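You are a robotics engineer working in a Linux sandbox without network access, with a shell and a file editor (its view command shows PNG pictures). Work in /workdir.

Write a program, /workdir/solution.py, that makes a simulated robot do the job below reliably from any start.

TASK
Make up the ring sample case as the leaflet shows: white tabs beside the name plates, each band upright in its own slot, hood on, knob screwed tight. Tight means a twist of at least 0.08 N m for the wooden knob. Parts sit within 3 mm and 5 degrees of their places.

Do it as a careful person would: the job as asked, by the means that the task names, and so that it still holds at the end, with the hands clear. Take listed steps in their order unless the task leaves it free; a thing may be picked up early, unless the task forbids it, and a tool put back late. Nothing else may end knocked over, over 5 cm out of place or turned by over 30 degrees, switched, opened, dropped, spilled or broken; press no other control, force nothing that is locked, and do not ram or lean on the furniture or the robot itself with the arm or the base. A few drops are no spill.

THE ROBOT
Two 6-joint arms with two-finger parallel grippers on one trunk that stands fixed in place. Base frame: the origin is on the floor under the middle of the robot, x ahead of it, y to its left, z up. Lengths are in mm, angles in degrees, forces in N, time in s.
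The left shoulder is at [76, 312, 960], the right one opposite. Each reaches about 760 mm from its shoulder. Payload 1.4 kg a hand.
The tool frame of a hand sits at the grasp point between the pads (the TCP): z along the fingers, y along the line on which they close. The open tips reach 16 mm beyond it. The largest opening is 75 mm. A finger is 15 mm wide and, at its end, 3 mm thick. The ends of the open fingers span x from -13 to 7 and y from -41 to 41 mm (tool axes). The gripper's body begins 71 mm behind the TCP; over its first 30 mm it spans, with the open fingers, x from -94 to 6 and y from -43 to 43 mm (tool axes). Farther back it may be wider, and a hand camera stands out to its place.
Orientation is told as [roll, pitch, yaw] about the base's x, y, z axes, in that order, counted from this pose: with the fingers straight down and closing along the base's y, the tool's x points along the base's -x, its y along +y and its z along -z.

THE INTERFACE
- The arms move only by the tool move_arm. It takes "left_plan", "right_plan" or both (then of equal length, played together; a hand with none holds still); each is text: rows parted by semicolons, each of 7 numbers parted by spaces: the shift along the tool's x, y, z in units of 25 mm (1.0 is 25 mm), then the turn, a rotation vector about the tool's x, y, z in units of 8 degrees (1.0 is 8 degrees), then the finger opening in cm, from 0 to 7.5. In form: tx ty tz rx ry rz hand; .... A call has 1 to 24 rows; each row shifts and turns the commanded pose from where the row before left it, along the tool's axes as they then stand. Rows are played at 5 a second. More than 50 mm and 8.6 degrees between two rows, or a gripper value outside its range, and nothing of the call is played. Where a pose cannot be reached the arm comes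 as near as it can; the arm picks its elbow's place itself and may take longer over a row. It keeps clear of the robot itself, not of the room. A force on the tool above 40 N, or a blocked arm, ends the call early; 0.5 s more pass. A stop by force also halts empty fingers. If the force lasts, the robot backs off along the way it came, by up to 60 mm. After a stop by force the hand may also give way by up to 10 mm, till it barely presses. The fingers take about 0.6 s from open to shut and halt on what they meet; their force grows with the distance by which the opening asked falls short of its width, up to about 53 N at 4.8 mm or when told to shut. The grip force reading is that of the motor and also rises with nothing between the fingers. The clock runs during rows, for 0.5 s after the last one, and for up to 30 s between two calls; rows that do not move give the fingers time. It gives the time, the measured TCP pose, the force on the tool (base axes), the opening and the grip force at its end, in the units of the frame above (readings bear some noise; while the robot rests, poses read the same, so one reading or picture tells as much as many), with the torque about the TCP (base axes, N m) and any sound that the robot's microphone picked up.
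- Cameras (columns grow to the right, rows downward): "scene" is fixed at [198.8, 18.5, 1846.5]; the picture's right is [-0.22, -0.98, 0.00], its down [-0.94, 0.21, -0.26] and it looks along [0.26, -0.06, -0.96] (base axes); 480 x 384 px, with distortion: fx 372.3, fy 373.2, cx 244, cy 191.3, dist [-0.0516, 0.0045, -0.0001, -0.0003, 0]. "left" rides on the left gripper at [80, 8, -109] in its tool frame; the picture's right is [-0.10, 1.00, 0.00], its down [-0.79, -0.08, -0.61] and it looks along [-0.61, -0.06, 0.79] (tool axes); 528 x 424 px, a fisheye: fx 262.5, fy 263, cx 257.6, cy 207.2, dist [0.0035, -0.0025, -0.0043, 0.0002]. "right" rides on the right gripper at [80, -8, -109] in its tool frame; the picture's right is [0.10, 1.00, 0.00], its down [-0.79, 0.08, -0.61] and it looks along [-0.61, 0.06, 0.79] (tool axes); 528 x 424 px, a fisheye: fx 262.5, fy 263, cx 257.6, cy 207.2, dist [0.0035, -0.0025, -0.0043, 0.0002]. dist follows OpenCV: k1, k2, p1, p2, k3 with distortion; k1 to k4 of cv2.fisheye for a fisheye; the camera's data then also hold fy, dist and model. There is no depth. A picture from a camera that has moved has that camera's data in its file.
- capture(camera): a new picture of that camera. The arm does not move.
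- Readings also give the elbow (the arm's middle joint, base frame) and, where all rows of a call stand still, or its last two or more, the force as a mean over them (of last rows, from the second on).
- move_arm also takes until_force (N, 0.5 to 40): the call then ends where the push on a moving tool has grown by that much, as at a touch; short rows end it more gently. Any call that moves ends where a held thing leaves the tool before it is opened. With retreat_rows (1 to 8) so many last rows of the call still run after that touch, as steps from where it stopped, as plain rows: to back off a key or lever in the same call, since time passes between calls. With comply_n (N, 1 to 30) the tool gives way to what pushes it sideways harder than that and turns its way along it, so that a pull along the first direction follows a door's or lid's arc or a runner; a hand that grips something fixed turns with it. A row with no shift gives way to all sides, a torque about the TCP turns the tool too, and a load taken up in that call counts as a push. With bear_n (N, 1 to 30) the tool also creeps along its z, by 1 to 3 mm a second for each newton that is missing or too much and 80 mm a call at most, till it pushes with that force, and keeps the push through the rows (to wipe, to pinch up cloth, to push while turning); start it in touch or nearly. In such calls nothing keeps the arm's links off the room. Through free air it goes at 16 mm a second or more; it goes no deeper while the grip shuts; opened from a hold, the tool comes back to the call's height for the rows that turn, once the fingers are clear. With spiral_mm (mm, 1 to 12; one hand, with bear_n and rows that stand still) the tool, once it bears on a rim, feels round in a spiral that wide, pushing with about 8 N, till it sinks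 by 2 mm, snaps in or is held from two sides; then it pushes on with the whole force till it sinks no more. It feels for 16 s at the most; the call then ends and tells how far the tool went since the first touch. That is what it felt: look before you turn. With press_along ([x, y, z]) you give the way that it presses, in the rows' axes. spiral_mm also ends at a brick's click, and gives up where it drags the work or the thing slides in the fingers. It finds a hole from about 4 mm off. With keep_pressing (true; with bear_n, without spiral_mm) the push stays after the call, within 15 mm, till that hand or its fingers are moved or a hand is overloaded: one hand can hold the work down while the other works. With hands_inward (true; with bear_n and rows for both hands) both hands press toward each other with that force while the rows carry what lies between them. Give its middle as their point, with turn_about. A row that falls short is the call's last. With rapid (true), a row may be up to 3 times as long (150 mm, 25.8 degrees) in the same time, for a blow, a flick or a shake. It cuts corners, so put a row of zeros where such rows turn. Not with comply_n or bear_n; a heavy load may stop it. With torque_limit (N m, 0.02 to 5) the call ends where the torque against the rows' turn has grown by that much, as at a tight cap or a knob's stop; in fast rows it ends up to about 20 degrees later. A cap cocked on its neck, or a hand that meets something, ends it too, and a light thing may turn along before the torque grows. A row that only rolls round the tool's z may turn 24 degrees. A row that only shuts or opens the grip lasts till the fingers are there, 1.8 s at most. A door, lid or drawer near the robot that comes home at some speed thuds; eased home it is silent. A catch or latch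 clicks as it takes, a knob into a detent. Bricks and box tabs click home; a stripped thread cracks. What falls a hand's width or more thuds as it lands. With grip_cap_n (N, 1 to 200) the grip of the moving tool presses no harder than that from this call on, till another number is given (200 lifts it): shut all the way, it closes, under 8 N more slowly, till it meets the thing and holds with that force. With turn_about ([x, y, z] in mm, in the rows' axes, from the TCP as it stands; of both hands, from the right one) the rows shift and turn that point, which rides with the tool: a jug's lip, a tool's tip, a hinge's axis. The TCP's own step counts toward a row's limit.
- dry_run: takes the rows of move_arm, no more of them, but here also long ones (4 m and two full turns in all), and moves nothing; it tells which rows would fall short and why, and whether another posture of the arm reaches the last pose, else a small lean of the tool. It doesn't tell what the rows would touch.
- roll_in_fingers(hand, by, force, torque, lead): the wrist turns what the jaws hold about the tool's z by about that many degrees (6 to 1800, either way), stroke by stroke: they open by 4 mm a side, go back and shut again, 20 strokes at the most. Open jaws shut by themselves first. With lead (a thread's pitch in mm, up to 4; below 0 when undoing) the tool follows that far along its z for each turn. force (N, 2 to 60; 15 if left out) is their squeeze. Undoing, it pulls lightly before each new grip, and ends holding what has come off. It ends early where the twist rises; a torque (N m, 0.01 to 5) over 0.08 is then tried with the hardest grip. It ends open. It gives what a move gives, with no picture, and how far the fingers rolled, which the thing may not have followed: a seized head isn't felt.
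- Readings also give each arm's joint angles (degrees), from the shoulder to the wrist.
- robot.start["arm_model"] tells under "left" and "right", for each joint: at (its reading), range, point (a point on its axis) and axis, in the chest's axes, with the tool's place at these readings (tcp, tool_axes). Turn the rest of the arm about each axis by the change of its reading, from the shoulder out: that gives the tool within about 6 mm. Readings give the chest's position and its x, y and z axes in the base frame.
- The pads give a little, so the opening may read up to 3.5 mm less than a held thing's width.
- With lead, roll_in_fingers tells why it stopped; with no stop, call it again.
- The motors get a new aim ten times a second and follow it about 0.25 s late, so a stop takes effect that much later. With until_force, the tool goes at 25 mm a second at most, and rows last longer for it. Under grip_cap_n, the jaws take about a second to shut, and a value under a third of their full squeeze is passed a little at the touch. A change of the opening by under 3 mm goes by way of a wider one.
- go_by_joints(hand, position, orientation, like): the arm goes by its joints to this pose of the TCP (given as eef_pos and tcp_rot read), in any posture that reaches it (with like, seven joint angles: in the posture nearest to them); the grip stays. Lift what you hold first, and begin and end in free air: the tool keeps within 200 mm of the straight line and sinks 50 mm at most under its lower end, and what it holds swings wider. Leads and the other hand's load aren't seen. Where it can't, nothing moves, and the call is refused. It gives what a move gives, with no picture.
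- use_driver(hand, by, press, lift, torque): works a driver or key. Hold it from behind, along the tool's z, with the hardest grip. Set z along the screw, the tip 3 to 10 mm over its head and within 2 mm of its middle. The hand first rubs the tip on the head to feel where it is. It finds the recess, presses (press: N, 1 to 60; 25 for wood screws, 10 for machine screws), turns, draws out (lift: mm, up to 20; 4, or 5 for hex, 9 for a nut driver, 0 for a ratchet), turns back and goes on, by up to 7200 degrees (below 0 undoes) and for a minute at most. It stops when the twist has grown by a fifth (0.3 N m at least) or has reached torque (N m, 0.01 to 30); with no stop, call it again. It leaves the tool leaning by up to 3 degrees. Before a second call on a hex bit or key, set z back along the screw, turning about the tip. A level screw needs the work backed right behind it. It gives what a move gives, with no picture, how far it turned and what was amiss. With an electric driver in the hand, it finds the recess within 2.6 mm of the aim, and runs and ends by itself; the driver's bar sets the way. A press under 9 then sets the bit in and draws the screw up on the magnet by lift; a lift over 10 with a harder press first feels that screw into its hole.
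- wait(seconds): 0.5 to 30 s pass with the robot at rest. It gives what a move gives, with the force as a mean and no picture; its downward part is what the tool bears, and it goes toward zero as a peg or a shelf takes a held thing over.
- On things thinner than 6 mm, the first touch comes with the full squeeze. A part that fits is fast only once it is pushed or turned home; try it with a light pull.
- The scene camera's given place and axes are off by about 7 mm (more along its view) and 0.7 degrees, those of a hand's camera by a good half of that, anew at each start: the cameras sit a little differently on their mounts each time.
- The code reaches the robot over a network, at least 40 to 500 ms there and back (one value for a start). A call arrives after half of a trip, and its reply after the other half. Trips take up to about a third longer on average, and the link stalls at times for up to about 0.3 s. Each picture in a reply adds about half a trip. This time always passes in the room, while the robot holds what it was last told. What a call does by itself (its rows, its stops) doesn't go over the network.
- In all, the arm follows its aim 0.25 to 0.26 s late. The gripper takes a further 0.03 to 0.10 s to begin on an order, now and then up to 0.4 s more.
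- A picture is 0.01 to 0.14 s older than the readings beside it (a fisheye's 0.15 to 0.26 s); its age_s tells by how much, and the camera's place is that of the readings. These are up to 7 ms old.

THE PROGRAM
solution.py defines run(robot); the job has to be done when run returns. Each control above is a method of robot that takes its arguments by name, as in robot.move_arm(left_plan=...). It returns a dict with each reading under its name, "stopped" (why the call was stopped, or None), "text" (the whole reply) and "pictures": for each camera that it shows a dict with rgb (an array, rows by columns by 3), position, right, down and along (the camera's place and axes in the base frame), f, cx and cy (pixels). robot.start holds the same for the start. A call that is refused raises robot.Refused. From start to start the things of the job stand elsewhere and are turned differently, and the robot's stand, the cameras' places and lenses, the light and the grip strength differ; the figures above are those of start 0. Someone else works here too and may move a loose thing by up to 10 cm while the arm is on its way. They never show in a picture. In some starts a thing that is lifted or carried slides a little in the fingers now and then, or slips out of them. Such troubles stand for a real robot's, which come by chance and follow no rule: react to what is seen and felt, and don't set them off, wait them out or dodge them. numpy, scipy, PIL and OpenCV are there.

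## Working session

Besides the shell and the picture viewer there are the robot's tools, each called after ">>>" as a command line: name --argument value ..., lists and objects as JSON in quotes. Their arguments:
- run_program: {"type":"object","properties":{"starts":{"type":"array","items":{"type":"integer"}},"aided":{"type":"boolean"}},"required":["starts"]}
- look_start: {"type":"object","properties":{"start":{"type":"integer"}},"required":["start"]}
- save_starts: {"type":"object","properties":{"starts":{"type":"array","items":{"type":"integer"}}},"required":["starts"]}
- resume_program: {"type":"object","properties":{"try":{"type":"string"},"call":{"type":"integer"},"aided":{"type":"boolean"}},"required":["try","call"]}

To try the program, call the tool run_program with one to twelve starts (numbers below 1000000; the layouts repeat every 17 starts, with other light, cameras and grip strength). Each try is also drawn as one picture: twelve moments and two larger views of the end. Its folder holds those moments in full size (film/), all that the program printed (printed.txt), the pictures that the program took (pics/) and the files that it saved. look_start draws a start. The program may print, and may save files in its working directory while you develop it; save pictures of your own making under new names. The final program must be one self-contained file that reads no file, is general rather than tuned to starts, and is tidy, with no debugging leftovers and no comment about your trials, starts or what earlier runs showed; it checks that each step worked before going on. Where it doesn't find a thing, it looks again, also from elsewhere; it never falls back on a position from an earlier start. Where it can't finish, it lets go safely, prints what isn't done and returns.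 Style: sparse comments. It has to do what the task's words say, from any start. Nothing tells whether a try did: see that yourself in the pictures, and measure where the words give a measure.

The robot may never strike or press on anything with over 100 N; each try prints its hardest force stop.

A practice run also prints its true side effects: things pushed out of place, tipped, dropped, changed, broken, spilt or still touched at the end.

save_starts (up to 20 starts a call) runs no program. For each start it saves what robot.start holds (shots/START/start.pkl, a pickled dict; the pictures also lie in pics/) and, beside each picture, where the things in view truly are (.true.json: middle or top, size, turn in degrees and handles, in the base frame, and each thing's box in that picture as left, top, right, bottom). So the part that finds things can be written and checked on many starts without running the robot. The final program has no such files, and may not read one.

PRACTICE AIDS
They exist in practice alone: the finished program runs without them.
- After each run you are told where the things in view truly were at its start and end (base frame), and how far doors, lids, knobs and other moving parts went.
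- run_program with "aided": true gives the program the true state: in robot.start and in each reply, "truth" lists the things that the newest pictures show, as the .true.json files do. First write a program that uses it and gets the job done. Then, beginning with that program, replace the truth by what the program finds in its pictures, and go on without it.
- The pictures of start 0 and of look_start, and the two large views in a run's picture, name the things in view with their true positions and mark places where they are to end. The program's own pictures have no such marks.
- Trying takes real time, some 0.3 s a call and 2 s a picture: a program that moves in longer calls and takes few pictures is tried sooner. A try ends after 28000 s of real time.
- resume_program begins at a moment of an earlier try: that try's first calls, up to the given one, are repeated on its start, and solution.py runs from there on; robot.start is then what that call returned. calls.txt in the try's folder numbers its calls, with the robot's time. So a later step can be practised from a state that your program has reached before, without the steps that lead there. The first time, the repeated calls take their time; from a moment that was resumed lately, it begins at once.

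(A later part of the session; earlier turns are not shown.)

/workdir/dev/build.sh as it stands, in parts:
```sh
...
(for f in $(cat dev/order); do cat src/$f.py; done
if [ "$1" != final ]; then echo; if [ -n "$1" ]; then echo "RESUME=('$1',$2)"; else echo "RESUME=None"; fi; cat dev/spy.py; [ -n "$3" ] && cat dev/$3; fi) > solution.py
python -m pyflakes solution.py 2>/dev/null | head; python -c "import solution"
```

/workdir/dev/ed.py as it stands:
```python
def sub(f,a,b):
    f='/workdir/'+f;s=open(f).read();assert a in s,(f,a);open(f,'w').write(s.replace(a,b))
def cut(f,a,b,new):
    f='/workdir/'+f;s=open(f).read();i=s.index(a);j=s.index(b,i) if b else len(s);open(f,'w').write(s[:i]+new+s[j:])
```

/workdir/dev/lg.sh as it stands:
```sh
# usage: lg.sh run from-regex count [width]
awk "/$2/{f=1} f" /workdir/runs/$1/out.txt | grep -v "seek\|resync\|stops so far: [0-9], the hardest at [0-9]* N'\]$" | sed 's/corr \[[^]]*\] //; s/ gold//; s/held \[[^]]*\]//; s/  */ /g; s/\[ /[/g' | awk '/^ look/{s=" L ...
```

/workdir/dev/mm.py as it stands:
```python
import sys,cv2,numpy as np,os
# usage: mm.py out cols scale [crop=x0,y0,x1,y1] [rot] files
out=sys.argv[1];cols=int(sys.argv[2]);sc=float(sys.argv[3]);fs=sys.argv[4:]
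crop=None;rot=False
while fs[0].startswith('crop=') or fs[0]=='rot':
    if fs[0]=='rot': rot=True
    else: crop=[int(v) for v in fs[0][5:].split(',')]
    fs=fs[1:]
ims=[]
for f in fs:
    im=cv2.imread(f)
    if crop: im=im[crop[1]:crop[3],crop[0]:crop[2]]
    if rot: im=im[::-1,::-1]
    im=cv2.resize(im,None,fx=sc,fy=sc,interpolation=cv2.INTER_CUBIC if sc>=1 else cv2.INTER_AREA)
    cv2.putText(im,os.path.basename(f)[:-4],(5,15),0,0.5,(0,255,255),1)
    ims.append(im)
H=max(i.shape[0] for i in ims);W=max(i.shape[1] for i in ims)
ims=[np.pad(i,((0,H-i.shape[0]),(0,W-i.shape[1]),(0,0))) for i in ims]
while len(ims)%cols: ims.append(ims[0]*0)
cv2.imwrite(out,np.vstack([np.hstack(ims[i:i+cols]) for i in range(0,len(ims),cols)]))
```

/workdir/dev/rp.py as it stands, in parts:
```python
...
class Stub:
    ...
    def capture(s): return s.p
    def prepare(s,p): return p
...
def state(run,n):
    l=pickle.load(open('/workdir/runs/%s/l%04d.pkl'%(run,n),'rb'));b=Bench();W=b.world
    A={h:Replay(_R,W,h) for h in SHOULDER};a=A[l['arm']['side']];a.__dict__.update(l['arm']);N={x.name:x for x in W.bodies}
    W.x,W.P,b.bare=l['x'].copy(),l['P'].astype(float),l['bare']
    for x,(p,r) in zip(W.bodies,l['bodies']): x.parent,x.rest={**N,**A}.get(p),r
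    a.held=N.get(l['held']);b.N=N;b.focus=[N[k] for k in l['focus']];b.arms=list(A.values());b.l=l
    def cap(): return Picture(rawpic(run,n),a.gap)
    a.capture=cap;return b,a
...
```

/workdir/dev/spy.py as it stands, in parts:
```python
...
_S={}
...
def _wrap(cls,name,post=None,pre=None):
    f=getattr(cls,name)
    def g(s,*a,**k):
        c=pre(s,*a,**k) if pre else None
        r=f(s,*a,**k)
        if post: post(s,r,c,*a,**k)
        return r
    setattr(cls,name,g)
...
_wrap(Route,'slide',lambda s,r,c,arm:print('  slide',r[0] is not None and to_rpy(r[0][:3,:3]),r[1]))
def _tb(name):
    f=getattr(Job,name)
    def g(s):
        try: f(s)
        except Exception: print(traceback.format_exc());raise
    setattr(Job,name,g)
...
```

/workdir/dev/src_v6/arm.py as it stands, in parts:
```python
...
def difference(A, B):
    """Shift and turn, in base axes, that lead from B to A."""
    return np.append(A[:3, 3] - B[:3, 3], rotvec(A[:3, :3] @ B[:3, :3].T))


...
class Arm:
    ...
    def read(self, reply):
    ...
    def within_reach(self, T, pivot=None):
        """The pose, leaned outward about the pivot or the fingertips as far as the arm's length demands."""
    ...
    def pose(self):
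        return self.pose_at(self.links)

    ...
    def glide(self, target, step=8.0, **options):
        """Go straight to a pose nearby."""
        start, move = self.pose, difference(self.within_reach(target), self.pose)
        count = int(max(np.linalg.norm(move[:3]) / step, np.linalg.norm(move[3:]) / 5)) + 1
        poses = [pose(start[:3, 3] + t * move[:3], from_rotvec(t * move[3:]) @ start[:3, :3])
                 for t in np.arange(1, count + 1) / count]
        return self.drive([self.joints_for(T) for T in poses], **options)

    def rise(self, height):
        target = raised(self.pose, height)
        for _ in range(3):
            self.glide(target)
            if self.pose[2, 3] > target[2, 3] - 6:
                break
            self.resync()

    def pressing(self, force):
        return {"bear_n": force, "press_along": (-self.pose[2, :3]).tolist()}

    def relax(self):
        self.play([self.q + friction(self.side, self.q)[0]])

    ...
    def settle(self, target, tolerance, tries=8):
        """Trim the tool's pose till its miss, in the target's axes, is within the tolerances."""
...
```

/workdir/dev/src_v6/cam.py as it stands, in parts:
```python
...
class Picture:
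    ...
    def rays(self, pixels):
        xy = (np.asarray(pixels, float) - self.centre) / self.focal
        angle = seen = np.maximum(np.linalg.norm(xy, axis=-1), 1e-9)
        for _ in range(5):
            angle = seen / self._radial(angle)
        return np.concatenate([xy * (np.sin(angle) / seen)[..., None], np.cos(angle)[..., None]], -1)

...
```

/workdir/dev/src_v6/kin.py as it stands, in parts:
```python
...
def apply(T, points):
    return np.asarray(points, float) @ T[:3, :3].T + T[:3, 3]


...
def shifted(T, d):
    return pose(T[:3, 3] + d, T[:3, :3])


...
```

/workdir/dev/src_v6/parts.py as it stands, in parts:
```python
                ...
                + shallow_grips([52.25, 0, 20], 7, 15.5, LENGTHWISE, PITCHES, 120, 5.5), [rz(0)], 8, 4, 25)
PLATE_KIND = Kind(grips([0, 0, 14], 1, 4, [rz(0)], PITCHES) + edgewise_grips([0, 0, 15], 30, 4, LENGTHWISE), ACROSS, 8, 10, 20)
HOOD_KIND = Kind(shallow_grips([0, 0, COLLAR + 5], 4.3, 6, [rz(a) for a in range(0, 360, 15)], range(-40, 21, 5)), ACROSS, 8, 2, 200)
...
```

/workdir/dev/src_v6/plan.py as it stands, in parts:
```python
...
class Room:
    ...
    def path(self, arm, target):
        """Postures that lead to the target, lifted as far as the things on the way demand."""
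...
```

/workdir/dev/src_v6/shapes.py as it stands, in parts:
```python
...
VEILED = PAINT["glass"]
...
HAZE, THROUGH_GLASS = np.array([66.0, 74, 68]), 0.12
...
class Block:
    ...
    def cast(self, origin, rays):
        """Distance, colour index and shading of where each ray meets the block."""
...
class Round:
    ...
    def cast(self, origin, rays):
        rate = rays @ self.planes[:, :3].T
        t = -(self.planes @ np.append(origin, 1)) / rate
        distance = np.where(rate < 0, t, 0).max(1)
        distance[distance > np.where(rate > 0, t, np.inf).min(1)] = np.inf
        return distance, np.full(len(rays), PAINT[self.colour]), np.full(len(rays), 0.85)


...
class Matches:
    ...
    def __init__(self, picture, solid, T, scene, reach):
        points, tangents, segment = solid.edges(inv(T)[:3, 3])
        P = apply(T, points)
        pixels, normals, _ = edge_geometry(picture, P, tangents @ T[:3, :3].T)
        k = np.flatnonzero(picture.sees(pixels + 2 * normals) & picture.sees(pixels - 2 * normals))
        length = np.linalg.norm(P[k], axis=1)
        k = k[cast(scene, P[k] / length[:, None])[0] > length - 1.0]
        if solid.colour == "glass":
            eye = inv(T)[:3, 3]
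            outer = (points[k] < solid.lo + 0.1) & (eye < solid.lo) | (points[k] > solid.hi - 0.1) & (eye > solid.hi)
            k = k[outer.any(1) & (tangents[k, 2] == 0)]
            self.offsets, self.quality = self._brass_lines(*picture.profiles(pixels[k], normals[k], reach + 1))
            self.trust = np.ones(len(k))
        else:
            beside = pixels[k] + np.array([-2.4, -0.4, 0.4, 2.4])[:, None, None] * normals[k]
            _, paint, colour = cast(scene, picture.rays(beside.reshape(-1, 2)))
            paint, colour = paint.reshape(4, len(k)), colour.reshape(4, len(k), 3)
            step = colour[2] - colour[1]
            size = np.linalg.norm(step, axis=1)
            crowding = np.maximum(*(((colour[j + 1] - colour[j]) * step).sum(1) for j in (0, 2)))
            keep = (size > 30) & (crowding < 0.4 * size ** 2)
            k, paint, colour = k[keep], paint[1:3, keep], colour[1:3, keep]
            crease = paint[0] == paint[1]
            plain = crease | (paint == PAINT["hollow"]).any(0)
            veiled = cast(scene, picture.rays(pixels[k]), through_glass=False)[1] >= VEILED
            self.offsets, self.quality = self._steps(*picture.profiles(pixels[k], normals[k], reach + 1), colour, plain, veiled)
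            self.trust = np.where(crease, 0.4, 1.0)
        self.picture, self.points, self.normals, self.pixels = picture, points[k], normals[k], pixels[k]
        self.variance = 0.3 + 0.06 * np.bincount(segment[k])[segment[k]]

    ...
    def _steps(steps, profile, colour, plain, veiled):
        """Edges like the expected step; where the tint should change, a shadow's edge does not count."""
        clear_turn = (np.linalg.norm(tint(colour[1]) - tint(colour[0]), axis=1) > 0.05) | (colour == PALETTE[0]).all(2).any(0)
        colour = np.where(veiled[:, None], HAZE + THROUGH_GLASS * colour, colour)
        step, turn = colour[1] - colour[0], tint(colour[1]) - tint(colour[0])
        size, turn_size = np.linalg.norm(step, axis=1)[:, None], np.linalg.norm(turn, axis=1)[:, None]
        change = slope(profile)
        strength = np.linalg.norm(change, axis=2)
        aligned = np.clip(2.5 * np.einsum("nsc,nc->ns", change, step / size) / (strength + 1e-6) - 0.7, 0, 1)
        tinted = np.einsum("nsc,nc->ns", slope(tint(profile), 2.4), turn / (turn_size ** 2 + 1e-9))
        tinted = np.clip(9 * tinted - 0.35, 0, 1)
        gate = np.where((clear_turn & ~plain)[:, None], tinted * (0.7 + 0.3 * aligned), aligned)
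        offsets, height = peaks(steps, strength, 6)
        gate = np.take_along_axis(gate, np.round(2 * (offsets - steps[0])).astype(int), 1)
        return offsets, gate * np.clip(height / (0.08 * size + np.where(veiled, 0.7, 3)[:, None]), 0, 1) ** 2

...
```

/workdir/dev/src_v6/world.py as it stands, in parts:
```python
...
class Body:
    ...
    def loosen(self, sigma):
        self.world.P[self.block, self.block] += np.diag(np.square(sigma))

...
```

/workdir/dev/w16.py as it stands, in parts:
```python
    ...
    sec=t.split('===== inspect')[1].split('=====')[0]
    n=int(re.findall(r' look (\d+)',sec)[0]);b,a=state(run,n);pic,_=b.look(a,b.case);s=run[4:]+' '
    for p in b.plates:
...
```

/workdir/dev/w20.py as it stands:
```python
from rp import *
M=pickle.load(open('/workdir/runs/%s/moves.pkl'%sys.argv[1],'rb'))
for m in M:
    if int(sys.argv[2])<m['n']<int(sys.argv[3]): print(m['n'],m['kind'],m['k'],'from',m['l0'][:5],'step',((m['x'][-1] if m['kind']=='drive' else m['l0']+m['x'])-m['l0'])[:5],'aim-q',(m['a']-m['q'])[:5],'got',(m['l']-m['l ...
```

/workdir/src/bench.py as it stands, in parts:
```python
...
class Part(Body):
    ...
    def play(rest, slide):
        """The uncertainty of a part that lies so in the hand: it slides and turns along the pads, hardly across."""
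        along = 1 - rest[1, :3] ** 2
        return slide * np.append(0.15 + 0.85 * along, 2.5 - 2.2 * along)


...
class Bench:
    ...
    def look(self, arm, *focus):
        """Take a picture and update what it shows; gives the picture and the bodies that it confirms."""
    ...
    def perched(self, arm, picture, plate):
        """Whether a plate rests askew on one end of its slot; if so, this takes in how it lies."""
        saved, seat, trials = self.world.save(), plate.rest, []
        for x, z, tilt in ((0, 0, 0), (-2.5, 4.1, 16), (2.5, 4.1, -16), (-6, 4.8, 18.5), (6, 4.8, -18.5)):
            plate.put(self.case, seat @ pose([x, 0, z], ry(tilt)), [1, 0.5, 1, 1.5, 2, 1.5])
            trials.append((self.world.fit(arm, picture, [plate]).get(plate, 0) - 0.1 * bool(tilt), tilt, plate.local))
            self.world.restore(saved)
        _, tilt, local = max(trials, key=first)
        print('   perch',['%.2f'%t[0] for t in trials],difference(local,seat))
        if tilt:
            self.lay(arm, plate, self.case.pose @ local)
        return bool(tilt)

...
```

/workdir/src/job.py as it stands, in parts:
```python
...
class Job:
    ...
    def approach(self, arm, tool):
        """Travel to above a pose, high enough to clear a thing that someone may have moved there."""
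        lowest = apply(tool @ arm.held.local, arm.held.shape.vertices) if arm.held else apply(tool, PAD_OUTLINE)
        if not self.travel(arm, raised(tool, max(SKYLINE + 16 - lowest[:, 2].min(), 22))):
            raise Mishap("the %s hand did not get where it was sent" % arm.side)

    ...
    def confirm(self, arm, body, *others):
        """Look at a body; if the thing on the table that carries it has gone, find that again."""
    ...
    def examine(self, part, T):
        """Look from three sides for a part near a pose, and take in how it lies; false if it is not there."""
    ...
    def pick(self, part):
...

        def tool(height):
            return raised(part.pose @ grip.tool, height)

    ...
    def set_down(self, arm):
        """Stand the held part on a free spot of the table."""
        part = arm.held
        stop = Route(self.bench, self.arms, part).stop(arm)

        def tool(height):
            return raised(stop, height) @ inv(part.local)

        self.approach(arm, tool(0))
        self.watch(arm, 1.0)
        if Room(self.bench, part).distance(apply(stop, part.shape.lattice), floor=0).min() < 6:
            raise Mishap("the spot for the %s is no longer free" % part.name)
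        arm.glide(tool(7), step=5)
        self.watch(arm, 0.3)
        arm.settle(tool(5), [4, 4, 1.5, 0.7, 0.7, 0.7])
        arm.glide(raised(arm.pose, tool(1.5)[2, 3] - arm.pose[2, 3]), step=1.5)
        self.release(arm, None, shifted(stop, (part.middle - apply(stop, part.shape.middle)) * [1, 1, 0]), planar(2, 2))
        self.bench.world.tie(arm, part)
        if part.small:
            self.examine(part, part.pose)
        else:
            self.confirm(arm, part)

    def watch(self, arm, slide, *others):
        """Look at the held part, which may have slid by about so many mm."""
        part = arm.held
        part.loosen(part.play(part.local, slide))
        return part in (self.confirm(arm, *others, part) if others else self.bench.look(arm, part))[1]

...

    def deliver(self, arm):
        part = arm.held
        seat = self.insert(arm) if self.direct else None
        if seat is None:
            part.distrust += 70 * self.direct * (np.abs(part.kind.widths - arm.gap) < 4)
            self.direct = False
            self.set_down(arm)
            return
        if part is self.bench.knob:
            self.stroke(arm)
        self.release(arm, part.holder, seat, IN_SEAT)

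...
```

```bash
cd /workdir/dev; python - <<'E'
from ed import *
cut('src/job.py','''        def tool(height):
            mouth =''','''    def deliver(self, arm):''','''        # The camera sees a plate edge on, so its place along the slot is also told by where it was blocked.
        edge_on, shifts = part in self.bench.plates, np.linspace(-4, 4, 17)
        odds, rim = np.exp(-shifts ** 2 / 16), kind.rim

        def tool(height):
            shift = holder.pose[:3, 0] * shifts[odds.argmax()] + height * UP
            mouth = apply(holder.pose @ part.seat, [0, 0, part.shape.lo[2] + kind.rim - 2])
            return arm.within_reach(shifted(holder.pose @ seat, shift) @ inv(part.local), mouth)

        def height():
            return part.pose[2, 3] - (holder.pose @ seat)[2, 3]

        def foot():
            return apply(inv(holder.pose @ part.seat) @ part.pose @ inv(seat) @ part.seat, [0, 0, part.shape.lo[2] + 3])

        def home():
            return height() < 4.5 + rim - kind.rim and abs(foot()[1]) < 2 and abs(foot()[0]) < 2 + 0.3 * kind.rim

        self.approach(arm, tool(0))
        self.watch(arm, 2.5, holder)
        for _ in range(4 + edge_on):
            arm.glide(tool(rim + 4), step=5)
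            arm.settle(tool(rim + 3), [1, 1, 1, 0.6, 0.6, 0.6])
            for _ in range(3):
                self.watch(arm, 0.5, holder)
                moved = np.linalg.norm(difference(tool(rim + 2), arm.pose)[:2])
                arm.settle(tool(rim + 2), [0.4, 0.3, 1, 0.6, 0.6, 0.3])
                if moved < 1.5:
                    break
            arm.glide(tool(rim - 3), step=2, push=1.5)
            if height() < rim - 1:
                arm.glide(tool(-1.5), step=2.5, push=2.0)
            self.watch(arm, 0.5, holder)
            if not home() and not edge_on:
                arm.relax()
                arm.play([arm.aim] * 2, spiral_mm=3, **arm.pressing(5))
                self.watch(arm, 1.5, holder)
            if home():
                return seat
            if edge_on:
                odds *= 1 - 0.8 * np.exp(-(shifts - foot()[0]) ** 2 / 4 - foot()[1] ** 2 / 4)
                rim = np.clip(height(), rim, kind.rim + 4)
            arm.rise(12)
        return None

''')
sub('src/job.py','''        if part.small:
            self.examine(part, part.pose)
        else:
            self.confirm(arm, part)
''','''        if not part.small:
            self.confirm(arm, part)
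        elif part not in self.bench.plates or self.bench.look(arm, part)[1].get(part, 0) < 0.42:
            self.examine(part, part.pose)
''')
sub('src/parts.py',"ACROSS, 8, 10, 20)","ACROSS, 8, 10, 32)")
sub('src/bench.py',"- 0.1 * bool(tilt)","- 0.08 * bool(tilt)")
sub('src/bench.py',"""        print('   perch',['%.2f'%t[0] for t in trials],difference(local,seat))
""","")
sub('dev/spy.py',"def _tb(name):","""_wrap(World,'fit',lambda s,r,c,a,p,b:_S.setdefault('fits',[]).append(r.get(b[0],0)))
_wrap(Bench,'perched',lambda s,r,c,*a:print('   perch',r,['%.2f'%x for x in _S['fits'][-5:]]))
def _tb(name):""")
E
cat > x_slide.py <<'E'

# harness: falsifies the held plate's place along the camera's ray, and stops after the plates
_T={'done':set()}
def _hold(s,r,c,arm,p,*a):
    if p in s.bench.plates and p.name not in _T['done']:
        _T['done'].add(p.name);d=float(np.random.default_rng(_S['r'].n).choice([-4.5,-3.5,3.5,4.5]))
        ray=apply(p.local,[0,0,0])-arm.mount[:3,3];ray[1]=0;p.rest=shifted(p.rest,d*ray/np.linalg.norm(ray));print('  INJECTED',d)
_wrap(Job,'hold',_hold)
_wk=Job.work
def _work(s):
    s.todo=[p for p in s.todo if p in s.bench.plates];_wk(s)
Job.work=_work
E
sh build.sh 034_start164 127 x_slide.py
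```

```text
(no output)
```

>>> resume_program --try "034_start164" --call 127 --aided true

```text
start 164: the program ran to its end; ended at 500 s after 175 calls; force stops 0; side effects: none; picture: runs/039_start164/film.png
truly, at the start (base frame, mm): wooden case base middle [417.0, 71.0, 750.0], turned -99.0 degrees; blue velvet bar middle [373.0, 305.0, 750.0], turned -90.0 degrees; rose gold name plate middle [542.0, -231.0, 760.0], turned -104.0 degrees; medium rose gold band middle [586.0, 347.0, 756.0], turned -88.0 degrees; wide rose gold band middle [548.0, 230.0, 756.0], turned -88.0 degrees; red velvet bar middle [313.0, 266.0, 750.0], turned -88.0 degrees; yellow gold name plate middle [565.0, -138.0, 760.0], turned -104.0 degrees; medium yellow gold band middle [546.0, 287.0, 756.0], turned -88.0 degrees; wide yellow gold band middle [502.0, 344.0, 756.0], turned -88.0 degrees; green velvet bar middle [430.0, 288.0, 750.0], turned 95.0 degrees; white gold name plate middle [554.0, -184.0, 760.0], turned -104.0 degrees; medium white gold band middle [506.0, 228.0, 756.0], turned -88.0 degrees; wide white gold band middle [588.0, 289.0, 756.0], turned -88.0 degrees; clear hood middle [393.0, -207.0, 768.0], turned -108.0 degrees; wooden knob middle [556.0, 76.0, 752.0], turned 126.0 degrees; slotted strip middle [554.0, -184.0, 747.0], turned -104.0 degrees
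truly, at the end (base frame, mm): wooden case base middle [417.0, 71.0, 750.0], turned -99.0 degrees; blue velvet bar middle [368.0, 59.0, 762.0], turned -99.0 degrees; rose gold name plate middle [381.0, 143.0, 766.0], turned -100.0 degrees; narrow rose gold band middle [504.0, 286.0, 756.0], turned -88.0 degrees; medium rose gold band middle [586.0, 347.0, 756.0], turned -88.0 degrees; wide rose gold band middle [548.0, 230.0, 756.0], turned -88.0 degrees; red velvet bar middle [414.0, 51.0, 762.0], turned -99.0 degrees; yellow gold name plate middle [427.0, 136.0, 766.0], turned -100.0 degrees; narrow yellow gold band middle [590.0, 231.0, 756.0], turned -88.0 degrees; medium yellow gold band middle [546.0, 287.0, 756.0], turned -88.0 degrees; wide yellow gold band middle [502.0, 344.0, 756.0], turned -88.0 degrees; green velvet bar middle [460.0, 44.0, 762.0], turned -99.0 degrees; white gold name plate middle [474.0, 127.0, 766.0], turned -99.0 degrees; narrow white gold band middle [544.0, 345.0, 756.0], turned -88.0 degrees; medium white gold band middle [506.0, 228.0, 756.0], turned -88.0 degrees; wide white gold band middle [588.0, 289.0, 756.0], turned -88.0 degrees
```

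```bash
cd /workdir/dev; grep -E "=====|INJ|perch|Trying|plan|stop|pose|Trace|Error|enc|grip" ../runs/039_start164/out.txt | sed 's/  */ /g' | cut -c1-130
```

```text
===== white gold plate call 127 t 217 cpu 0
 plan right w 4 direct at [ 560.9 -195.6 760. ] rpy [ 0. -35. 74.4] lean -14.5 room 3.2 cpu 0
 grip 3.3 23.2 q [ 6.8 55. 73.7 38. 30.7 64.8]
 INJECTED 4.5
 enc0 [ 1.1 0.2 11.8 0. 0.1 0.1]
 enc1 [ 2.2 -0.7 7.2 -0.3 -0.3 -0. ]
 enc0 [ 0.2 -0.5 10.7 -0.3 0.7 0.1]
 enc1 [ 2. -1.3 6.9 -0.3 0. 0.1]
 enc1 [-1.2 1.5 6.6 -0.1 0.3 0. ]
 enc0 [-0.2 0.1 10.4 -0.1 0.5 -0. ]
 enc1 [ 0.4 0.2 6.8 -0.2 0.1 -0.1]
 enc1 [ 0.4 0.4 6.1 -0.2 0.3 -0.1]
 enc0 [-2.9 -0.3 11.2 -0.4 0.7 0.5]
 enc1 [-4.2 0.4 2.4 -0.3 0.4 0.1]
 enc1 [-4.3 0.5 0.5 -0.1 0.5 0. ]
 perch False ['0.33', '0.15', '0.18', '0.14', '0.10']
===== yellow gold plate call 211 t 345 cpu 6
 plan right w 4 direct at [ 574.5 -150. 760. ] rpy [ -0. -30. 74.4] lean -8.6 room 3.4 cpu 0
 grip 3.3 23.4 q [13.8 61. 60.8 44.3 25.4 59.3]
 INJECTED -4.5
 enc0 [-0.3 0.4 11.8 0.3 0.3 -0.1]
 enc1 [-1.2 0.9 10.8 0.3 0.4 -0.1]
 enc0 [ 1.8 0.3 14.5 0.2 0.1 0.1]
 enc1 [ 4. -0.6 4. -0.1 -0.6 0. ]
 enc1 [ 3.1 -0.4 3.1 -0.1 -0.4 0.1]
 perch False ['0.57', '0.24', '0.28', '0.21', '0.23']
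===== rose gold plate call 267 t 435 cpu 9
 plan right w 4 direct at [ 548.5 -242.8 760. ] rpy [ -0. -25. 74.4] lean -13.6 room 3.6 cpu 0
 grip 3.3 23.2 q [ 5.2 54.5 72.5 45.1 22.6 69.7]
 INJECTED -4.5
 enc0 [ 0.5 -0.1 11.3 0. 0.1 -0.1]
 enc1 [ 1.6 -0.9 2.9 -0.2 -0.4 -0.1]
 enc1 [ 1.6 -0.8 2.4 -0.2 -0.4 -0. ]
 perch False ['0.72', '0.26', '0.33', '0.23', '0.26']
```

```bash
cd /workdir/dev; K=hood sh lg.sh 034_start159 '===== hood' 12 220; echo; K="hood|base" sh lg.sh 034_start158 '===== knob' 22 220; echo;  K="hood|base" sh lg.sh 034_start164 '===== knob' 14 220; echo; K=hood sh lg.sh 034_start163 '===== hood' 30 200
```

```text
===== hood call 606 t 1221 cpu 105
 plan left w 6 direct at [303.7 -145.7 768.5] rpy [-0. 0. 39.1] lean -4.2 room 49.2 cpu 0
 L609l hood:0.80 L612l hood:0.79 settle True 4 [-1.1 2. -2.3 -0.1 0.2 -0. ] -> [0.3 -0.4 1.4 -0.6 -0.2 0.1]
 grip 18.8 51.1 q [-56.6 61.9 50.2 68.4 0.6 94. ]
Trying again: the fingers felt 20.1 mm instead of the hood
 -- recover hood call 619 t 1247 cpu 105
 L623r pose 1 [301.9 -145.2 769.9] up [0. 0. 1.] clarity 0.34 
 L626r L630r pose 2 [302.9 -145.3 769.2] up [0. 0. 1.] clarity 0.39 
 L633r pose 3 [302.7 -144.8 768.7] up [-0. 0. 1.] clarity 0.42 
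 plan left w 6 direct at [302.7 -144.8 768.7] rpy [-0.3 0.7 -156.2] lean -3.1 room 49.3 cpu 0
 L638l hood:0.67 L641l hood:0.59 grip 4.9 51.2 q [-65.9 62.3 48.6 69.1 0.7 -91.7]
 L652l knob:0.69 hood:0.59 gap 4.9 settle True 8 [-0.4 2.3 2.3 -0.1 0.1 0.4] -> [0.4 0.4 0.9 -0.1 -0.1 -0.1]

===== knob call 605 t 1280 cpu 80
 plan right w 26 direct at [460.4 -153.1 752. ] rpy [0. 0. -82.9] lean -21.8 room 8.5 cpu 0
 L609r knob:0.62 L612r knob:0.36 grip 24.9 11.5 q [14.2 46. 91.4 42.1 1.6 -95.9]
 L621r base:0.43 hood:0.83 knob:0.17 gap 24.9 rel [0.6 1.4 22.3 -0. -0.2 -0.9]
 L624r base:0.41 hood:0.80 knob:0.26 gap 24.9 rel [-0. -0.5 4.5 -0.1 -0. 0. ]
 settle True 4 [0.2 0.4 -0. 0.1 -0. -0. ] -> [-0.1 -0.4 0.3 -0.4 -0.3 0.2]
 enc0 [-0.3 0.6 4.2 0.2 0.4 -0.2]
 enc1 [-0.9 -1.4 0.5 -0.1 0.4 -0.1]
 enc1 [-1.2 -1.3 0.3 -0.1 0.2 -0. ]
 L631r base:0.39 hood:0.85 knob:0.19 gap 24.9 rel [-1.2 -1. 1. -0. 0.2 -0. ]
 stroke 180 [0.0, 0.02, 0.03]
 L638r base:0.29 hood:0.69 knob:0.06 rel [0. 0. 0. 0. 0. -0.]
 L642r base:0.40 hood:0.83 L646r base:0.42 hood:0.76 pose 2 [357.5 31.6 812.1] up [0. 1. 0.] clarity 0.00 
 -- recover knob call 646 t 1379 cpu 94
 L649r base:0.57 hood:0.81 pose 1 [509.9 90. 753.2] up [-0.6 0.8 -0.2] clarity 0.60 
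 L652r base:0.21 hood:0.47 L656r base:0.13 pose 2 [510.8 87.1 752.8] up [0. 1. 0.] clarity 0.81 
 L659r pose 3 [511.3 87.5 752.9] up [0. 1. 0.] clarity 0.80 
 plan left w 26 direct at [511.3 87.5 752.9] rpy [-10.6 19.7 35.9] lean 2.1 room 2.6 cpu 0
 L664l base:0.46 hood:0.43 knob:0.40 L667l base:0.27 knob:0.38 grip 26.0 12.9 q [-14.3 79.4 31.6 69.8 -22.1 46.9]
 stop [479.4 100. 753. ] up [0.2 1. 0. ] rpy [0. 19. 87.]
 L675l base:0.57 hood:0.42 knob:0.27 gap 26.0 L677l base:0.51 hood:0.42 knob:0.25 gap 26.0 settle True 4 [-0.5 1.4 -2.8 0.3 0.2 0. ] -> [1. -0.1 -0.3 -0.1 0.1 -0. ]
 L688l L692l base:0.38 hood:0.62 pose 2 [477.6 113.8 752.1] up [0. 0. -1.] clarity 0.81 

===== knob call 600 t 1093 cpu 75
 plan left w 26 direct at [572.2 65.1 752. ] rpy [0. -25. -22.] lean -6.1 room 7.8 cpu 0
 L605l base:0.37 knob:0.68 L609l base:0.20 knob:0.20 L613l base:0.38 hood:0.87 knob:0.73Trying again: the knob was hard to see
 plan left w 26 direct at [572.3 65.2 752. ] rpy [0. -35. -72.1] lean -7.5 room 1.9 cpu 0
 L616l base:0.44 hood:0.61 knob:0.58 L619l base:0.38 hood:0.33 knob:0.33 grip 24.8 14.2 q [-17.8 63.6 60.7 36.9 -29. -44.8]
 L626l base:0.61 hood:0.66 knob:0.58 gap 24.8 rel [0.4 -2.1 19.5 2.3 2.6 -0.3]
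 L630l base:0.70 hood:0.69 knob:0.46 gap 24.8 rel [0.8 -0.6 6.3 -0.2 0.1 0. ]
 enc0 [-0.4 0.1 5. 0.1 0.3 -0.1]
 enc1 [-0.6 -0.1 1.8 0. 0.3 -0. ]
 L635l base:0.67 hood:0.66 knob:0.48 gap 24.8 rel [-0.9 -0. 1.9 0. 0.6 -0.1]
 stroke 175 [-0.06, -0.02, 0.06]
 L642l base:0.49 hood:0.48 knob:0.10 rel [0. 0. 0. 0. 0. -0.]
 L646l base:0.43 hood:0.83 L650l base:0.53 hood:0.65 pose 2 [434.2 93.3 810.2] up [0. 0. 1.] clarity 0.00 
 -- recover knob call 650 t 1201 cpu 90

===== hood call 687 t 1286 cpu 70
 plan right w 6 direct at [375.4 -280.7 768.5] rpy [0. -0. 73.3] lean -24.1 room 49.2 cpu 0
 L691r hood:0.87 knob:0.87 L694r hood:0.80 grip 4.6 57.0 q [11. 24.6 116. 37.9 -2.4 59.4]
 L702r hood:0.88 gap 4.6 settle False 8 [0.8 1.3 1.5 0.2 -0.1 -0.1] -> [0.7 0.6 3.5 0.3 -0.3 -0.1]
 L712r hood:0.79 gap 4.6 rel [0.5 1.2 7.1 0.4 -0.4 -0.1]
 settle True 8 [0.2 0.6 2.9 0.3 -0.5 0.1] -> [0.1 -0.2 0.4 0.1 -0. 0.1]
 enc0 [0.2 -0.1 9.6 0.1 -0. -0.1]
 enc1 [1.6 -0.3 2. 0.4 -0.2 0.1]
 enc1 [0.4 0.4 1.8 0.1 -0.2 -0.1]
 L723r hood:0.83 gap 4.6 rel [-0.3 1.2 2. 0.2 -0.4 -0.1]
 L727r hood:0.81 rel [-0.3 0.9 2.2 0.1 -0.5 -0.1]
 L730r L734r pose 2 [399. 1.1 781.3] up [0. 0. 1.] clarity 0.33 SEAT
 L737r pose 3 [399.3 0.8 780.9] up [0. -0. 1.] clarity 0.41 
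 plan right w 6 direct at [399.3 0.8 780.9] rpy [0.1 0.2 -17.9] lean -9.9 room 18.5 cpu 0
 L740r hood:0.82 rel [-0.2 1. 2. 0.2 -0.4 -0.1]
 L743r hood:0.77 rel [-0.3 1. 1.9 0.2 -0.4 -0.1]
 settle True 4 [-0. 0.9 -2.7 0.1 -0.2 0.1] -> [-0.7 -0.2 -1.4 -0.1 -0. -0.1]
 grip 4.6 56.5 q [37.6 52.8 64.2 61.1 -2.3 -58. ]
 L754r hood:0.88 gap 4.6 L758r hood:0.84 gap 4.6 rel [-0.4 0.4 11.5 0. -0.4 -0. ]
 settle True 8 [-0.7 0.6 -1.5 -0.1 -0.4 0. ] -> [0.1 -0. 0.1 -0.2 -0.6 -0. ]
 enc0 [0.8 -0. 9.9 -0. -0.6 0. ]
 enc1 [-1.2 1.1 2.5 0.1 0. -0.1]
 enc1 [-1.1 0.7 1.6 0.1 0.1 0. ]
 L769r hood:0.83 gap 4.6 rel [-0.7 1.1 1.9 0.2 -0.3 -0.1]
 L773r hood:0.81 rel [-0.4 1. 2.2 -0.1 -0.6 -0.1]
 L776r L780r pose 2 [399.7 0.7 781.3] up [0. 0. 1.] clarity 0.34 SEAT
 L783r pose 3 [399.6 0.2 781.1] up [-0. -0. 1.] clarity 0.42 
 plan right w 6 direct at [399.6 0.2 781.1] rpy [-0.1 -0.2 71.9] lean -6.8 room 16.3 cpu 0
 L786r hood:0.71 rel [-1.2 0.8 1.1 -0.5 -0.2 0.2]
 L789r hood:0.66 rel [-1.3 1. 1.3 -0.3 -0.2 0.1]
```

```bash
cd /workdir/dev; cat > w25.py <<'E'
import re,glob,sys,numpy as np
np.set_printoptions(precision=1,suppress=True,linewidth=200)
def vec(l): return np.array(re.findall(r'-?\d+\.?\d*',l.split('[')[1].split(']')[0]),float)
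for d in sorted(sum([glob.glob('/workdir/runs/%s_*'%r) for r in sys.argv[1:]],[])):
    t=open(d+'/out.txt').read()
    if '===== knob' not in t: continue
    sec=t.split('===== knob')[1].split('=====')[0];P=sec.split('stroke ')
    hs=t.split('===== hood')[1].split('=====')[0] if '===== hood' in t else 'rel [0 0 0]'
    for pre,post in zip(P,P[1:]):
        print(d[-3:],vec(pre.split('rpy')[-1])[:2],vec(pre.split('enc1')[-1])[:3],vec(pre.split(' rel')[-1]),post.split()[0],'LOST' if 'recover' in post or 'plan' in post else '','| hood',hs.count('plan'),vec(hs.split(' rel')[-1])[2])
E
python w25.py 030 031 034 | sed 's/  */ /g'; python w20.py 034_start158 630 638 | cut -c1-260; python w20.py 034_start164 633 642 | cut -c1-260; python mm.py /tmp/m.png 4 1 crop=330,150,730,600 ../runs/034_start158/o0{621,624,631,638}.jpg ../runs/034_start164/o0{626,630,635,642}.jpg
```

```text
101 [0. 0.] [-1. -0.4 -2.6] [-0.6 -0.3 -1.3 -0.5 -0.2 0.1] 24 | hood 1 1.4
103 [0. 5.] [-0.7 0.1 5.6] [-0.6 -1.8 1.2 -2.7 -0.3 -0.7] 12 | hood 1 1.8
104 [0. 0.] [ 0.5 -0.7 -1.3] [ 0.2 -1.1 -1.2 -0.3 0.5 -0.1] 108 | hood 2 1.5
105 [ 0. -20.] [ 0.2 0.4 -0. ] [-0.3 0.3 0.1 -0.5 0.1 -0.1] 132 | hood 1 1.9
106 [-0. 10.] [-0.6 1.2 -1.5] [-0.3 0.9 -2. 0. 0. -0.1] 4 | hood 2 1.6
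107 [0. 0.] [ 0.3 -0.2 -0.2] [ 0.5 0.6 -0.6 1.3 -0.4 -0.2] 108 | hood 2 1.1
109 [0. 0.] [-0.9 0.3 -1. ] [-0.4 -0.1 -0.8 -0.6 -0.2 0.2] 176 | hood 1 1.5
111 [ 0. -35.] [-1.2 -0.7 2.8] [-1.4 -0.4 2.1 0.6 0.3 -0.1] 112 | hood 1 1.4
110 [0. 0.] [-1.2 -0.2 -2.5] [-1.4 -0.2 -1.6 0.1 0.2 0. ] 160 | hood 1 2.2
112 [0. 0.] [-1. 0.2 -1.3] [-0.5 -0.2 -0.9 -0.4 -0.7 -0.1] 184 | hood 1 1.4
114 [0. 0.] [-0.8 0.1 -2.2] [ 0.3 -0.6 -1.1 -1.1 -0.7 -0. ] 208 | hood 1 1.2
116 [ -0. -49.2] [-3.3 -1.2 -1.9] [-2.4 -1.2 -2. -0.2 0.4 -0.3] 8 LOST | hood 1 1.4
116 [ -0. -45.] [ 0.3 0.5 -0.7] [ 0.4 0.8 -1. -0.1 0. 0. ] 16 | hood 1 1.4
117 [2. 6.] [ 1.1 -0.5 -0.2] [ 0.8 -1.2 0.5 0.2 0. -0.5] 108 | hood 1 1.0
153 [0. 5.] [-0.5 0.7 -2.7] [ 0.5 0.7 -1.7 0.1 0.1 -0. ] 20 | hood 1 1.9
154 [0. 5.] [-0.8 -0.5 -2.2] [-0.9 -0.4 -2.2 0. -0.1 0. ] 12 | hood 2 1.0
155 [0. 0.] [-0.3 0.1 -1.5] [-0.4 -0.5 -1. -0.1 -0.1 -0. ] 160 | hood 1 1.0
156 [ 0. -20.] [ 0.4 -0.2 -1.2] [-0.1 0.6 -0.8 1. -0. 0.1] 136 | hood 1 1.7
157 [ 0. 10.] [ 0.4 0.6 -1.9] [ 0.2 0.2 -1.3 0.2 0.1 0. ] 4 | hood 1 1.0
158 [0. 0.] [-1.2 -1.3 0.3] [-1.2 -1. 1. -0. 0.2 -0. ] 180 LOST | hood 2 1.6
158 [-0. 28.8] [-1.4 -0.6 -0.3] [-1.5 -0.6 0.3 0.1 -0.1 -0.2] 112 | hood 2 1.6
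159 [ -0. -20.] [ 0. 0.6 -1.6] [ 0.4 1.2 -1.3 0. 0.1 0.2] 196 | hood 2 1.2
160 [0. 0.] [-0.4 -0.1 -1.7] [-0.4 -0.3 -1.3 -0.6 -0.2 0. ] 176 | hood 1 1.1
161 [ -0. -25.] [-0. -0.1 -1.6] [-0.5 0.3 -0.3 -0.4 0.7 0.1] 188 | hood 2 1.5
162 [ 0. -35.] [-2.3 -1.1 0.6] [-0.7 -0.5 1.1 -0. 0.4 -0.1] 167 LOST | hood 1 1.5
162 [ 0. -40.] [-1.3 -0.6 -2.5] [-0.9 -0.5 -1.9 -0.3 0.2 0.1] 9 | hood 1 1.5
163 [0. 0.] [ 0.7 -0.7 -2.3] [-0.3 0. -0.8 1.3 1.1 -0.1] 176 | hood 3 0.9
164 [ 0. -35.] [-0.6 -0.1 1.8] [-0.9 -0. 1.9 0. 0.6 -0.1] 175 LOST | hood 1 1.2
164 [ -3.7 -49.9] [-0.2 0.4 -1.1] [ 0. -0.1 -0.9 0.2 0.1 0.2] 12 | hood 1 1.2
634 drive {'push': 1.0} from [53.1 45.5 74.4 58.9  2.2] step [-10.2  -6.3  11.1  -4.2  -1.3] aim-q [ 0.3 -1.2  0.8 -0.5 -0.1] got [-10.3  -6.3  11.1  -4.2  -1.3] [5.5, 4.2, 0.8]
637 drive {} from [42.9 39.3 85.5 54.8  0.9] step [-0.  -2.4 -4.1  6.5 -0. ] aim-q [ 0.1 -0.8  0.3 -0.2  0.1] got [-0.3 -2.2 -4.9  7.  -0.1] [2.1, 1.4, -0.3]
634 drive {'push': 1.5} from [-40.1  42.2  82.6  60.1  35.8] step [-0.1  0.6  0.3 -0.7  0.3] aim-q [-0.   1.9  0.9 -0.9  0.6] got [-0.   0.3  0.2 -0.6  0. ] [-0.6, 0.8, 4.7]
638 drive {'push': 1.0} from [-40.1  42.5  82.9  59.6  35.8] step [ 18.5   8.6 -15.1  17.3 -74. ] aim-q [-0.4  1.7 -1.2 -0.1  1.1] got [ 18.7   8.5 -14.8  18.  -74.2] [-8.1, 3.5, 1.3]
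641 drive {} from [-21.3  51.1  68.2  77.5 -38.4] step [-0.  -1.8 -4.6  6.4 -0. ] aim-q [ 0.  -0.6 -0.5 -0.1 -0.1] got [-0.  -1.8 -4.6  6.9  0.1] [-0.7, -0.5, -1.8]
```

View /tmp/m.png

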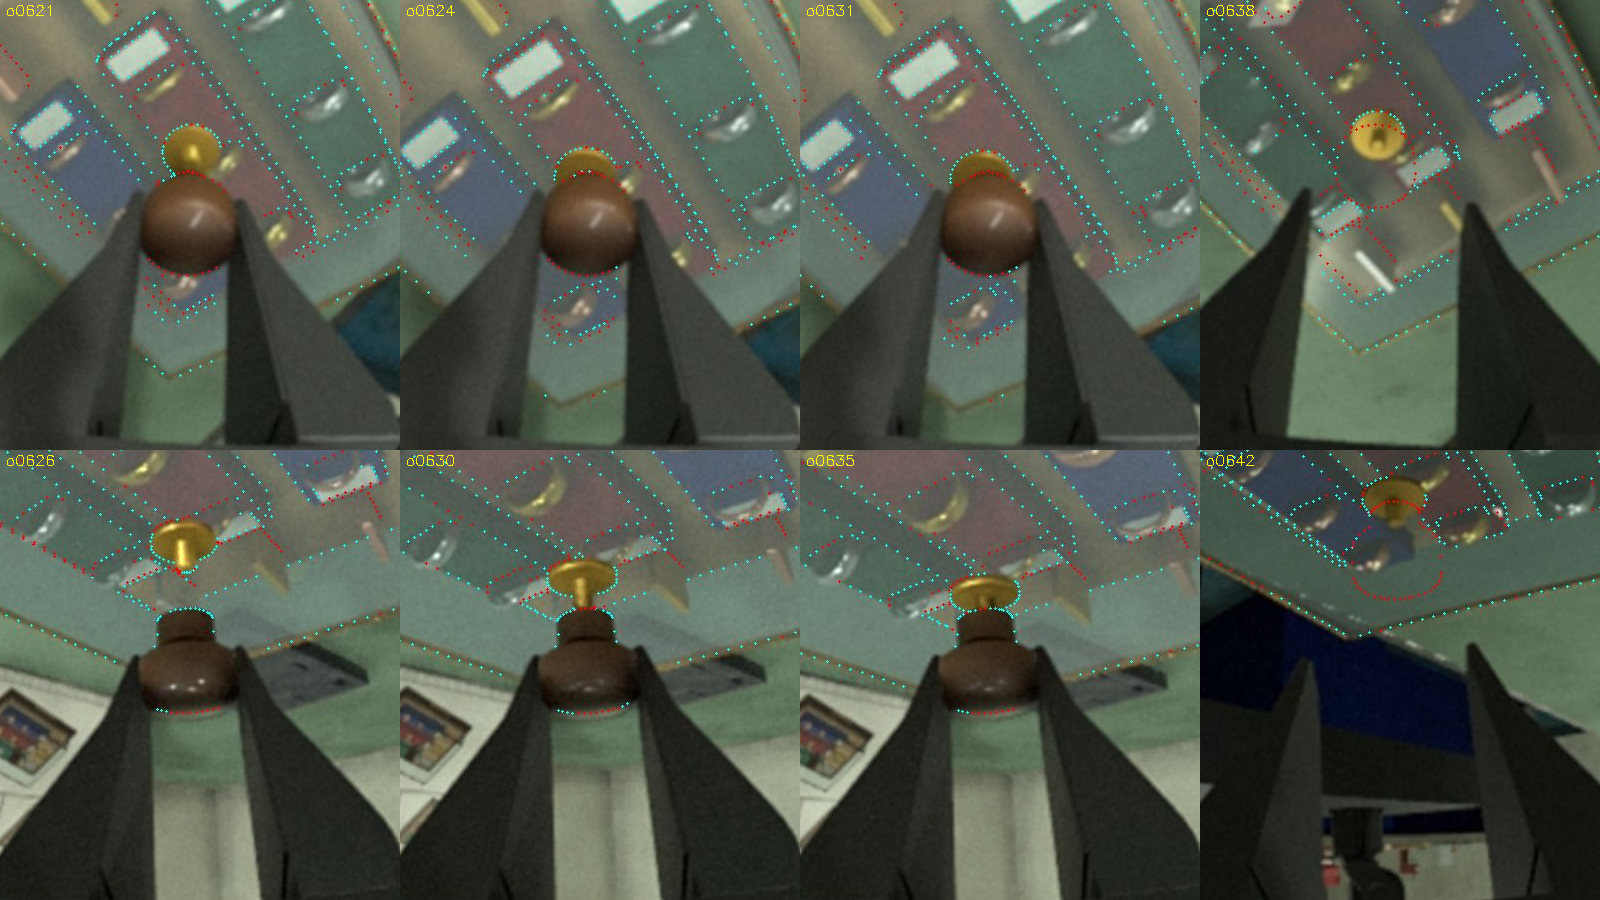

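```bash
cd /workdir/dev; cat > w26.py <<'E'
from rp import *
import re
for d in sorted(sum([glob.glob('/workdir/runs/%s_*'%r) for r in ('030','031','034')],[]))[int(sys.argv[1])::2]:
    t=open(d+'/out.txt').read();run=os.path.basename(d)
    if '===== knob' not in t: continue
    sec=t.split('===== knob')[1].split('=====')[0];P=sec.split('stroke ')
    for pre,post in zip(P,P[1:]):
        ns=[int(x) for x in re.findall(r' look (\d+)',pre.split('grip ')[-1])];s=d[-3:];x=None
        for n in ns:
            b,a=state(run,n);k=b.knob;W=b.world
            if x is not None: k.put(a,k.rest,np.zeros(6));W.x[k.block]=x;W.P[k.block,k.block]=C;k.loosen(k.play(k.local,.5))
            pic=a.prepare(a.capture());v=b.fit(a,pic,[b.case,*b.bars.values(),b.hood,k]);x=W.x[k.block].copy();C=W.P[k.block,k.block].copy()
            if n in (ns[0],ns[-1]): s+=' %.2f'%v.get(k,0)
        print(s,x[:3],(inv(k.goal)@k.pose)[:3,3],'LOST' if 'recover' in post or 'plan' in post else '')
E
export OMP_NUM_THREADS=1; python w26.py 0 > /tmp/a0 & python w26.py 1 > /tmp/a1; wait; cat /tmp/a0 /tmp/a1 | sort -s -k1,1 | sed 's/  */ /g' > /tmp/old
python - <<'E'
from ed import *
sub('src/shapes.py','''            k, paint, colour = k[keep], paint[1:3, keep], colour[1:3, keep]
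''','''            k, paint, colour, beside = k[keep], paint[1:3, keep], colour[1:3, keep], beside[1:3, keep]
''')
sub('src/shapes.py','''veiled = cast(scene, picture.rays(pixels[k]), through_glass=False)[1] >= VEILED''','''veiled = cast(scene, picture.rays(beside.reshape(-1, 2)), through_glass=False)[1].reshape(2, -1) >= VEILED''')
sub('src/shapes.py','''np.where(veiled[:, None], HAZE''','''np.where(veiled[..., None], HAZE''')
sub('src/shapes.py','''np.where(veiled, 0.7, 3)''','''np.where(veiled.all(0), 0.7, 3)''')
E
python w26.py 0 > /tmp/a0 & python w26.py 1 > /tmp/a1; wait; cat /tmp/a0 /tmp/a1 | sort -s -k1,1 | sed 's/  */ /g' > /tmp/new; paste /tmp/old /tmp/new
```

```text
101 0.55 0.43 [-1.2 0.1 0.8] [-0.7 -0.3 -1.3] 	101 0.63 0.44 [-1.2 0. 0.9] [-0.7 -0.3 -1.2] 
103 0.58 0.23 [-0.2 -0.2 0.5] [-0.6 -1.5 4. ] 	103 0.81 0.45 [ 0.4 -0.1 -1.2] [-1.1 -1.7 2.4] 
104 0.50 0.33 [-0.6 -0.2 0.3] [ 0.2 -1.1 -1.3] 	104 0.54 0.65 [-0.6 -0.2 0.3] [ 0.2 -1. -1.3] 
105 0.71 0.37 [-0. 0.5 1. ] [-0.3 0.3 0.1] 	105 0.87 0.38 [0. 0.5 0.9] [-0.3 0.2 0.1] 
106 0.54 0.27 [-0.2 0.1 0.2] [-0.3 0.7 -2.2] 	106 0.54 0.45 [-0. 0.1 0.2] [-0.4 0.8 -2.2] 
107 0.56 0.23 [-0.9 -0. -0.6] [ 0.3 0.1 -0.6] 	107 0.72 0.46 [-0.3 -0. -0.7] [ 0.5 0.6 -0.7] 
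109 0.66 0.42 [-1.3 -0.1 0.5] [-0.5 -0.1 -0.8] 	109 0.79 0.51 [-1.3 -0.1 0.5] [-0.5 -0.1 -0.8] 
110 0.56 0.14 [-0.6 -0. -0.8] [-1.4 -0.2 -1.6] 	110 0.75 0.31 [-0.8 -0.1 -1.1] [-1.3 -0.2 -1.9] 
111 0.51 0.32 [ 0.1 -0.4 0.5] [-1.3 -0.5 2.1] 	111 0.51 0.28 [ 0.1 -0.4 0.5] [-1.3 -0.5 2.1] 
112 0.30 0.30 [-1.1 0.1 0.3] [-0.5 -0.2 -0.9] 	112 0.86 0.63 [-1.1 0.1 0.6] [-0.5 -0.2 -0.6] 
114 0.21 0.29 [1.1 0.3 0.9] [ 0.3 -0.6 -1.1] 	114 0.69 0.62 [-0.4 -0. 0.6] [-0.8 0.5 -1.4] 
116 0.23 0.25 [-0. -0.2 -0. ] [-2.4 -1.2 -2. ] LOST	116 0.78 0.79 [-0.2 -0.4 3.4] [-2.6 -1.3 1.6] LOST
116 0.26 0.32 [-0. 0.1 -0.4] [ 0.4 0.8 -1. ] 	116 0.87 0.88 [-0. -0.4 -0. ] [ 0.2 0.4 -0.6] 
117 0.69 0.67 [1.9 2.1 0.9] [ 0.8 -1.2 0.5] 	117 0.69 0.67 [1.9 2.1 0.9] [ 0.8 -1.2 0.5] 
153 0.31 0.28 [1.1 0.6 0.6] [ 0.5 0.7 -1.7] 	153 0.56 0.62 [1.2 0.6 0.7] [ 0.5 0.7 -1.6] 
154 0.51 0.43 [0.5 0. 0.1] [-0.9 -0.4 -2.3] 	154 0.78 0.58 [ 0.5 -0.1 0.2] [-0.8 -0.5 -2.2] 
155 0.59 0.22 [-0.8 -0.1 0.7] [-0.4 -0.5 -1.1] 	155 0.75 0.56 [-1. -0.1 0.5] [-0.4 -0.5 -1.4] 
156 0.63 0.34 [-0.4 -1.1 0.8] [-0.1 0.6 -0.8] 	156 0.87 0.35 [-0.4 -1.1 0.8] [-0.2 0.6 -0.8] 
157 0.44 0.26 [0.1 0.1 0.6] [ 0.2 0.2 -1.4] 	157 0.79 0.64 [0.6 0.1 0.7] [ 0.1 0.6 -1.2] 
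158 0.17 0.19 [0. 0. 0.] [-1.2 -1.1 1. ] LOST	158 0.64 0.47 [-1.1 0.1 0.4] [-0.6 -2. 1.4] LOST
158 0.23 0.56 [-0.1 1.1 2. ] [-0.5 -0.4 0.2] 	158 0.23 0.55 [-0. 1.3 2. ] [-0.6 -0.5 0.2] 
159 0.37 0.23 [-1.5 -0.8 0.8] [ 0.4 1.2 -1.3] 	159 0.63 0.30 [-1.4 -0.8 0.8] [ 0.4 1.3 -1.3] 
160 0.60 0.40 [-1. -0.1 0.8] [-0.5 -0.3 -1.4] 	160 0.75 0.49 [-1. -0.1 0.8] [-0.4 -0.2 -1.3] 
161 0.32 0.34 [-1.4 -1.4 1.7] [-0.5 0.3 -0.3] 	161 0.55 0.44 [-1.2 -1.2 1.5] [-0.3 0.2 -0.6] 
162 0.58 0.30 [ 0.3 0. -0.2] [-0.7 -0.5 1.1] LOST	162 0.58 0.32 [ 0.3 0. -0.2] [-0.7 -0.5 1.1] LOST
162 0.30 0.30 [ 0. 0. -0.1] [-1. -0.6 -1.7] 	162 0.59 0.85 [0. 0.5 0. ] [-0.9 -1.1 -1.6] 
163 0.20 0.31 [-1.3 0.1 1.3] [-0.3 0. -0.8] 	163 0.73 0.62 [-1.4 0.2 1.5] [-0.3 0.1 -0.5] 
164 0.58 0.48 [-0.1 -0.3 -0.4] [-0.9 -0. 1.9] LOST	164 0.58 0.47 [-0.3 -0.3 -0.3] [-1. 0. 2.] LOST
164 0.45 0.17 [-0.2 -0.1 -0.3] [-0.1 -0.1 -0.8] 	164 0.86 0.85 [-0.2 -0.2 -0.3] [ 0. 0.1 -0.8] 
```

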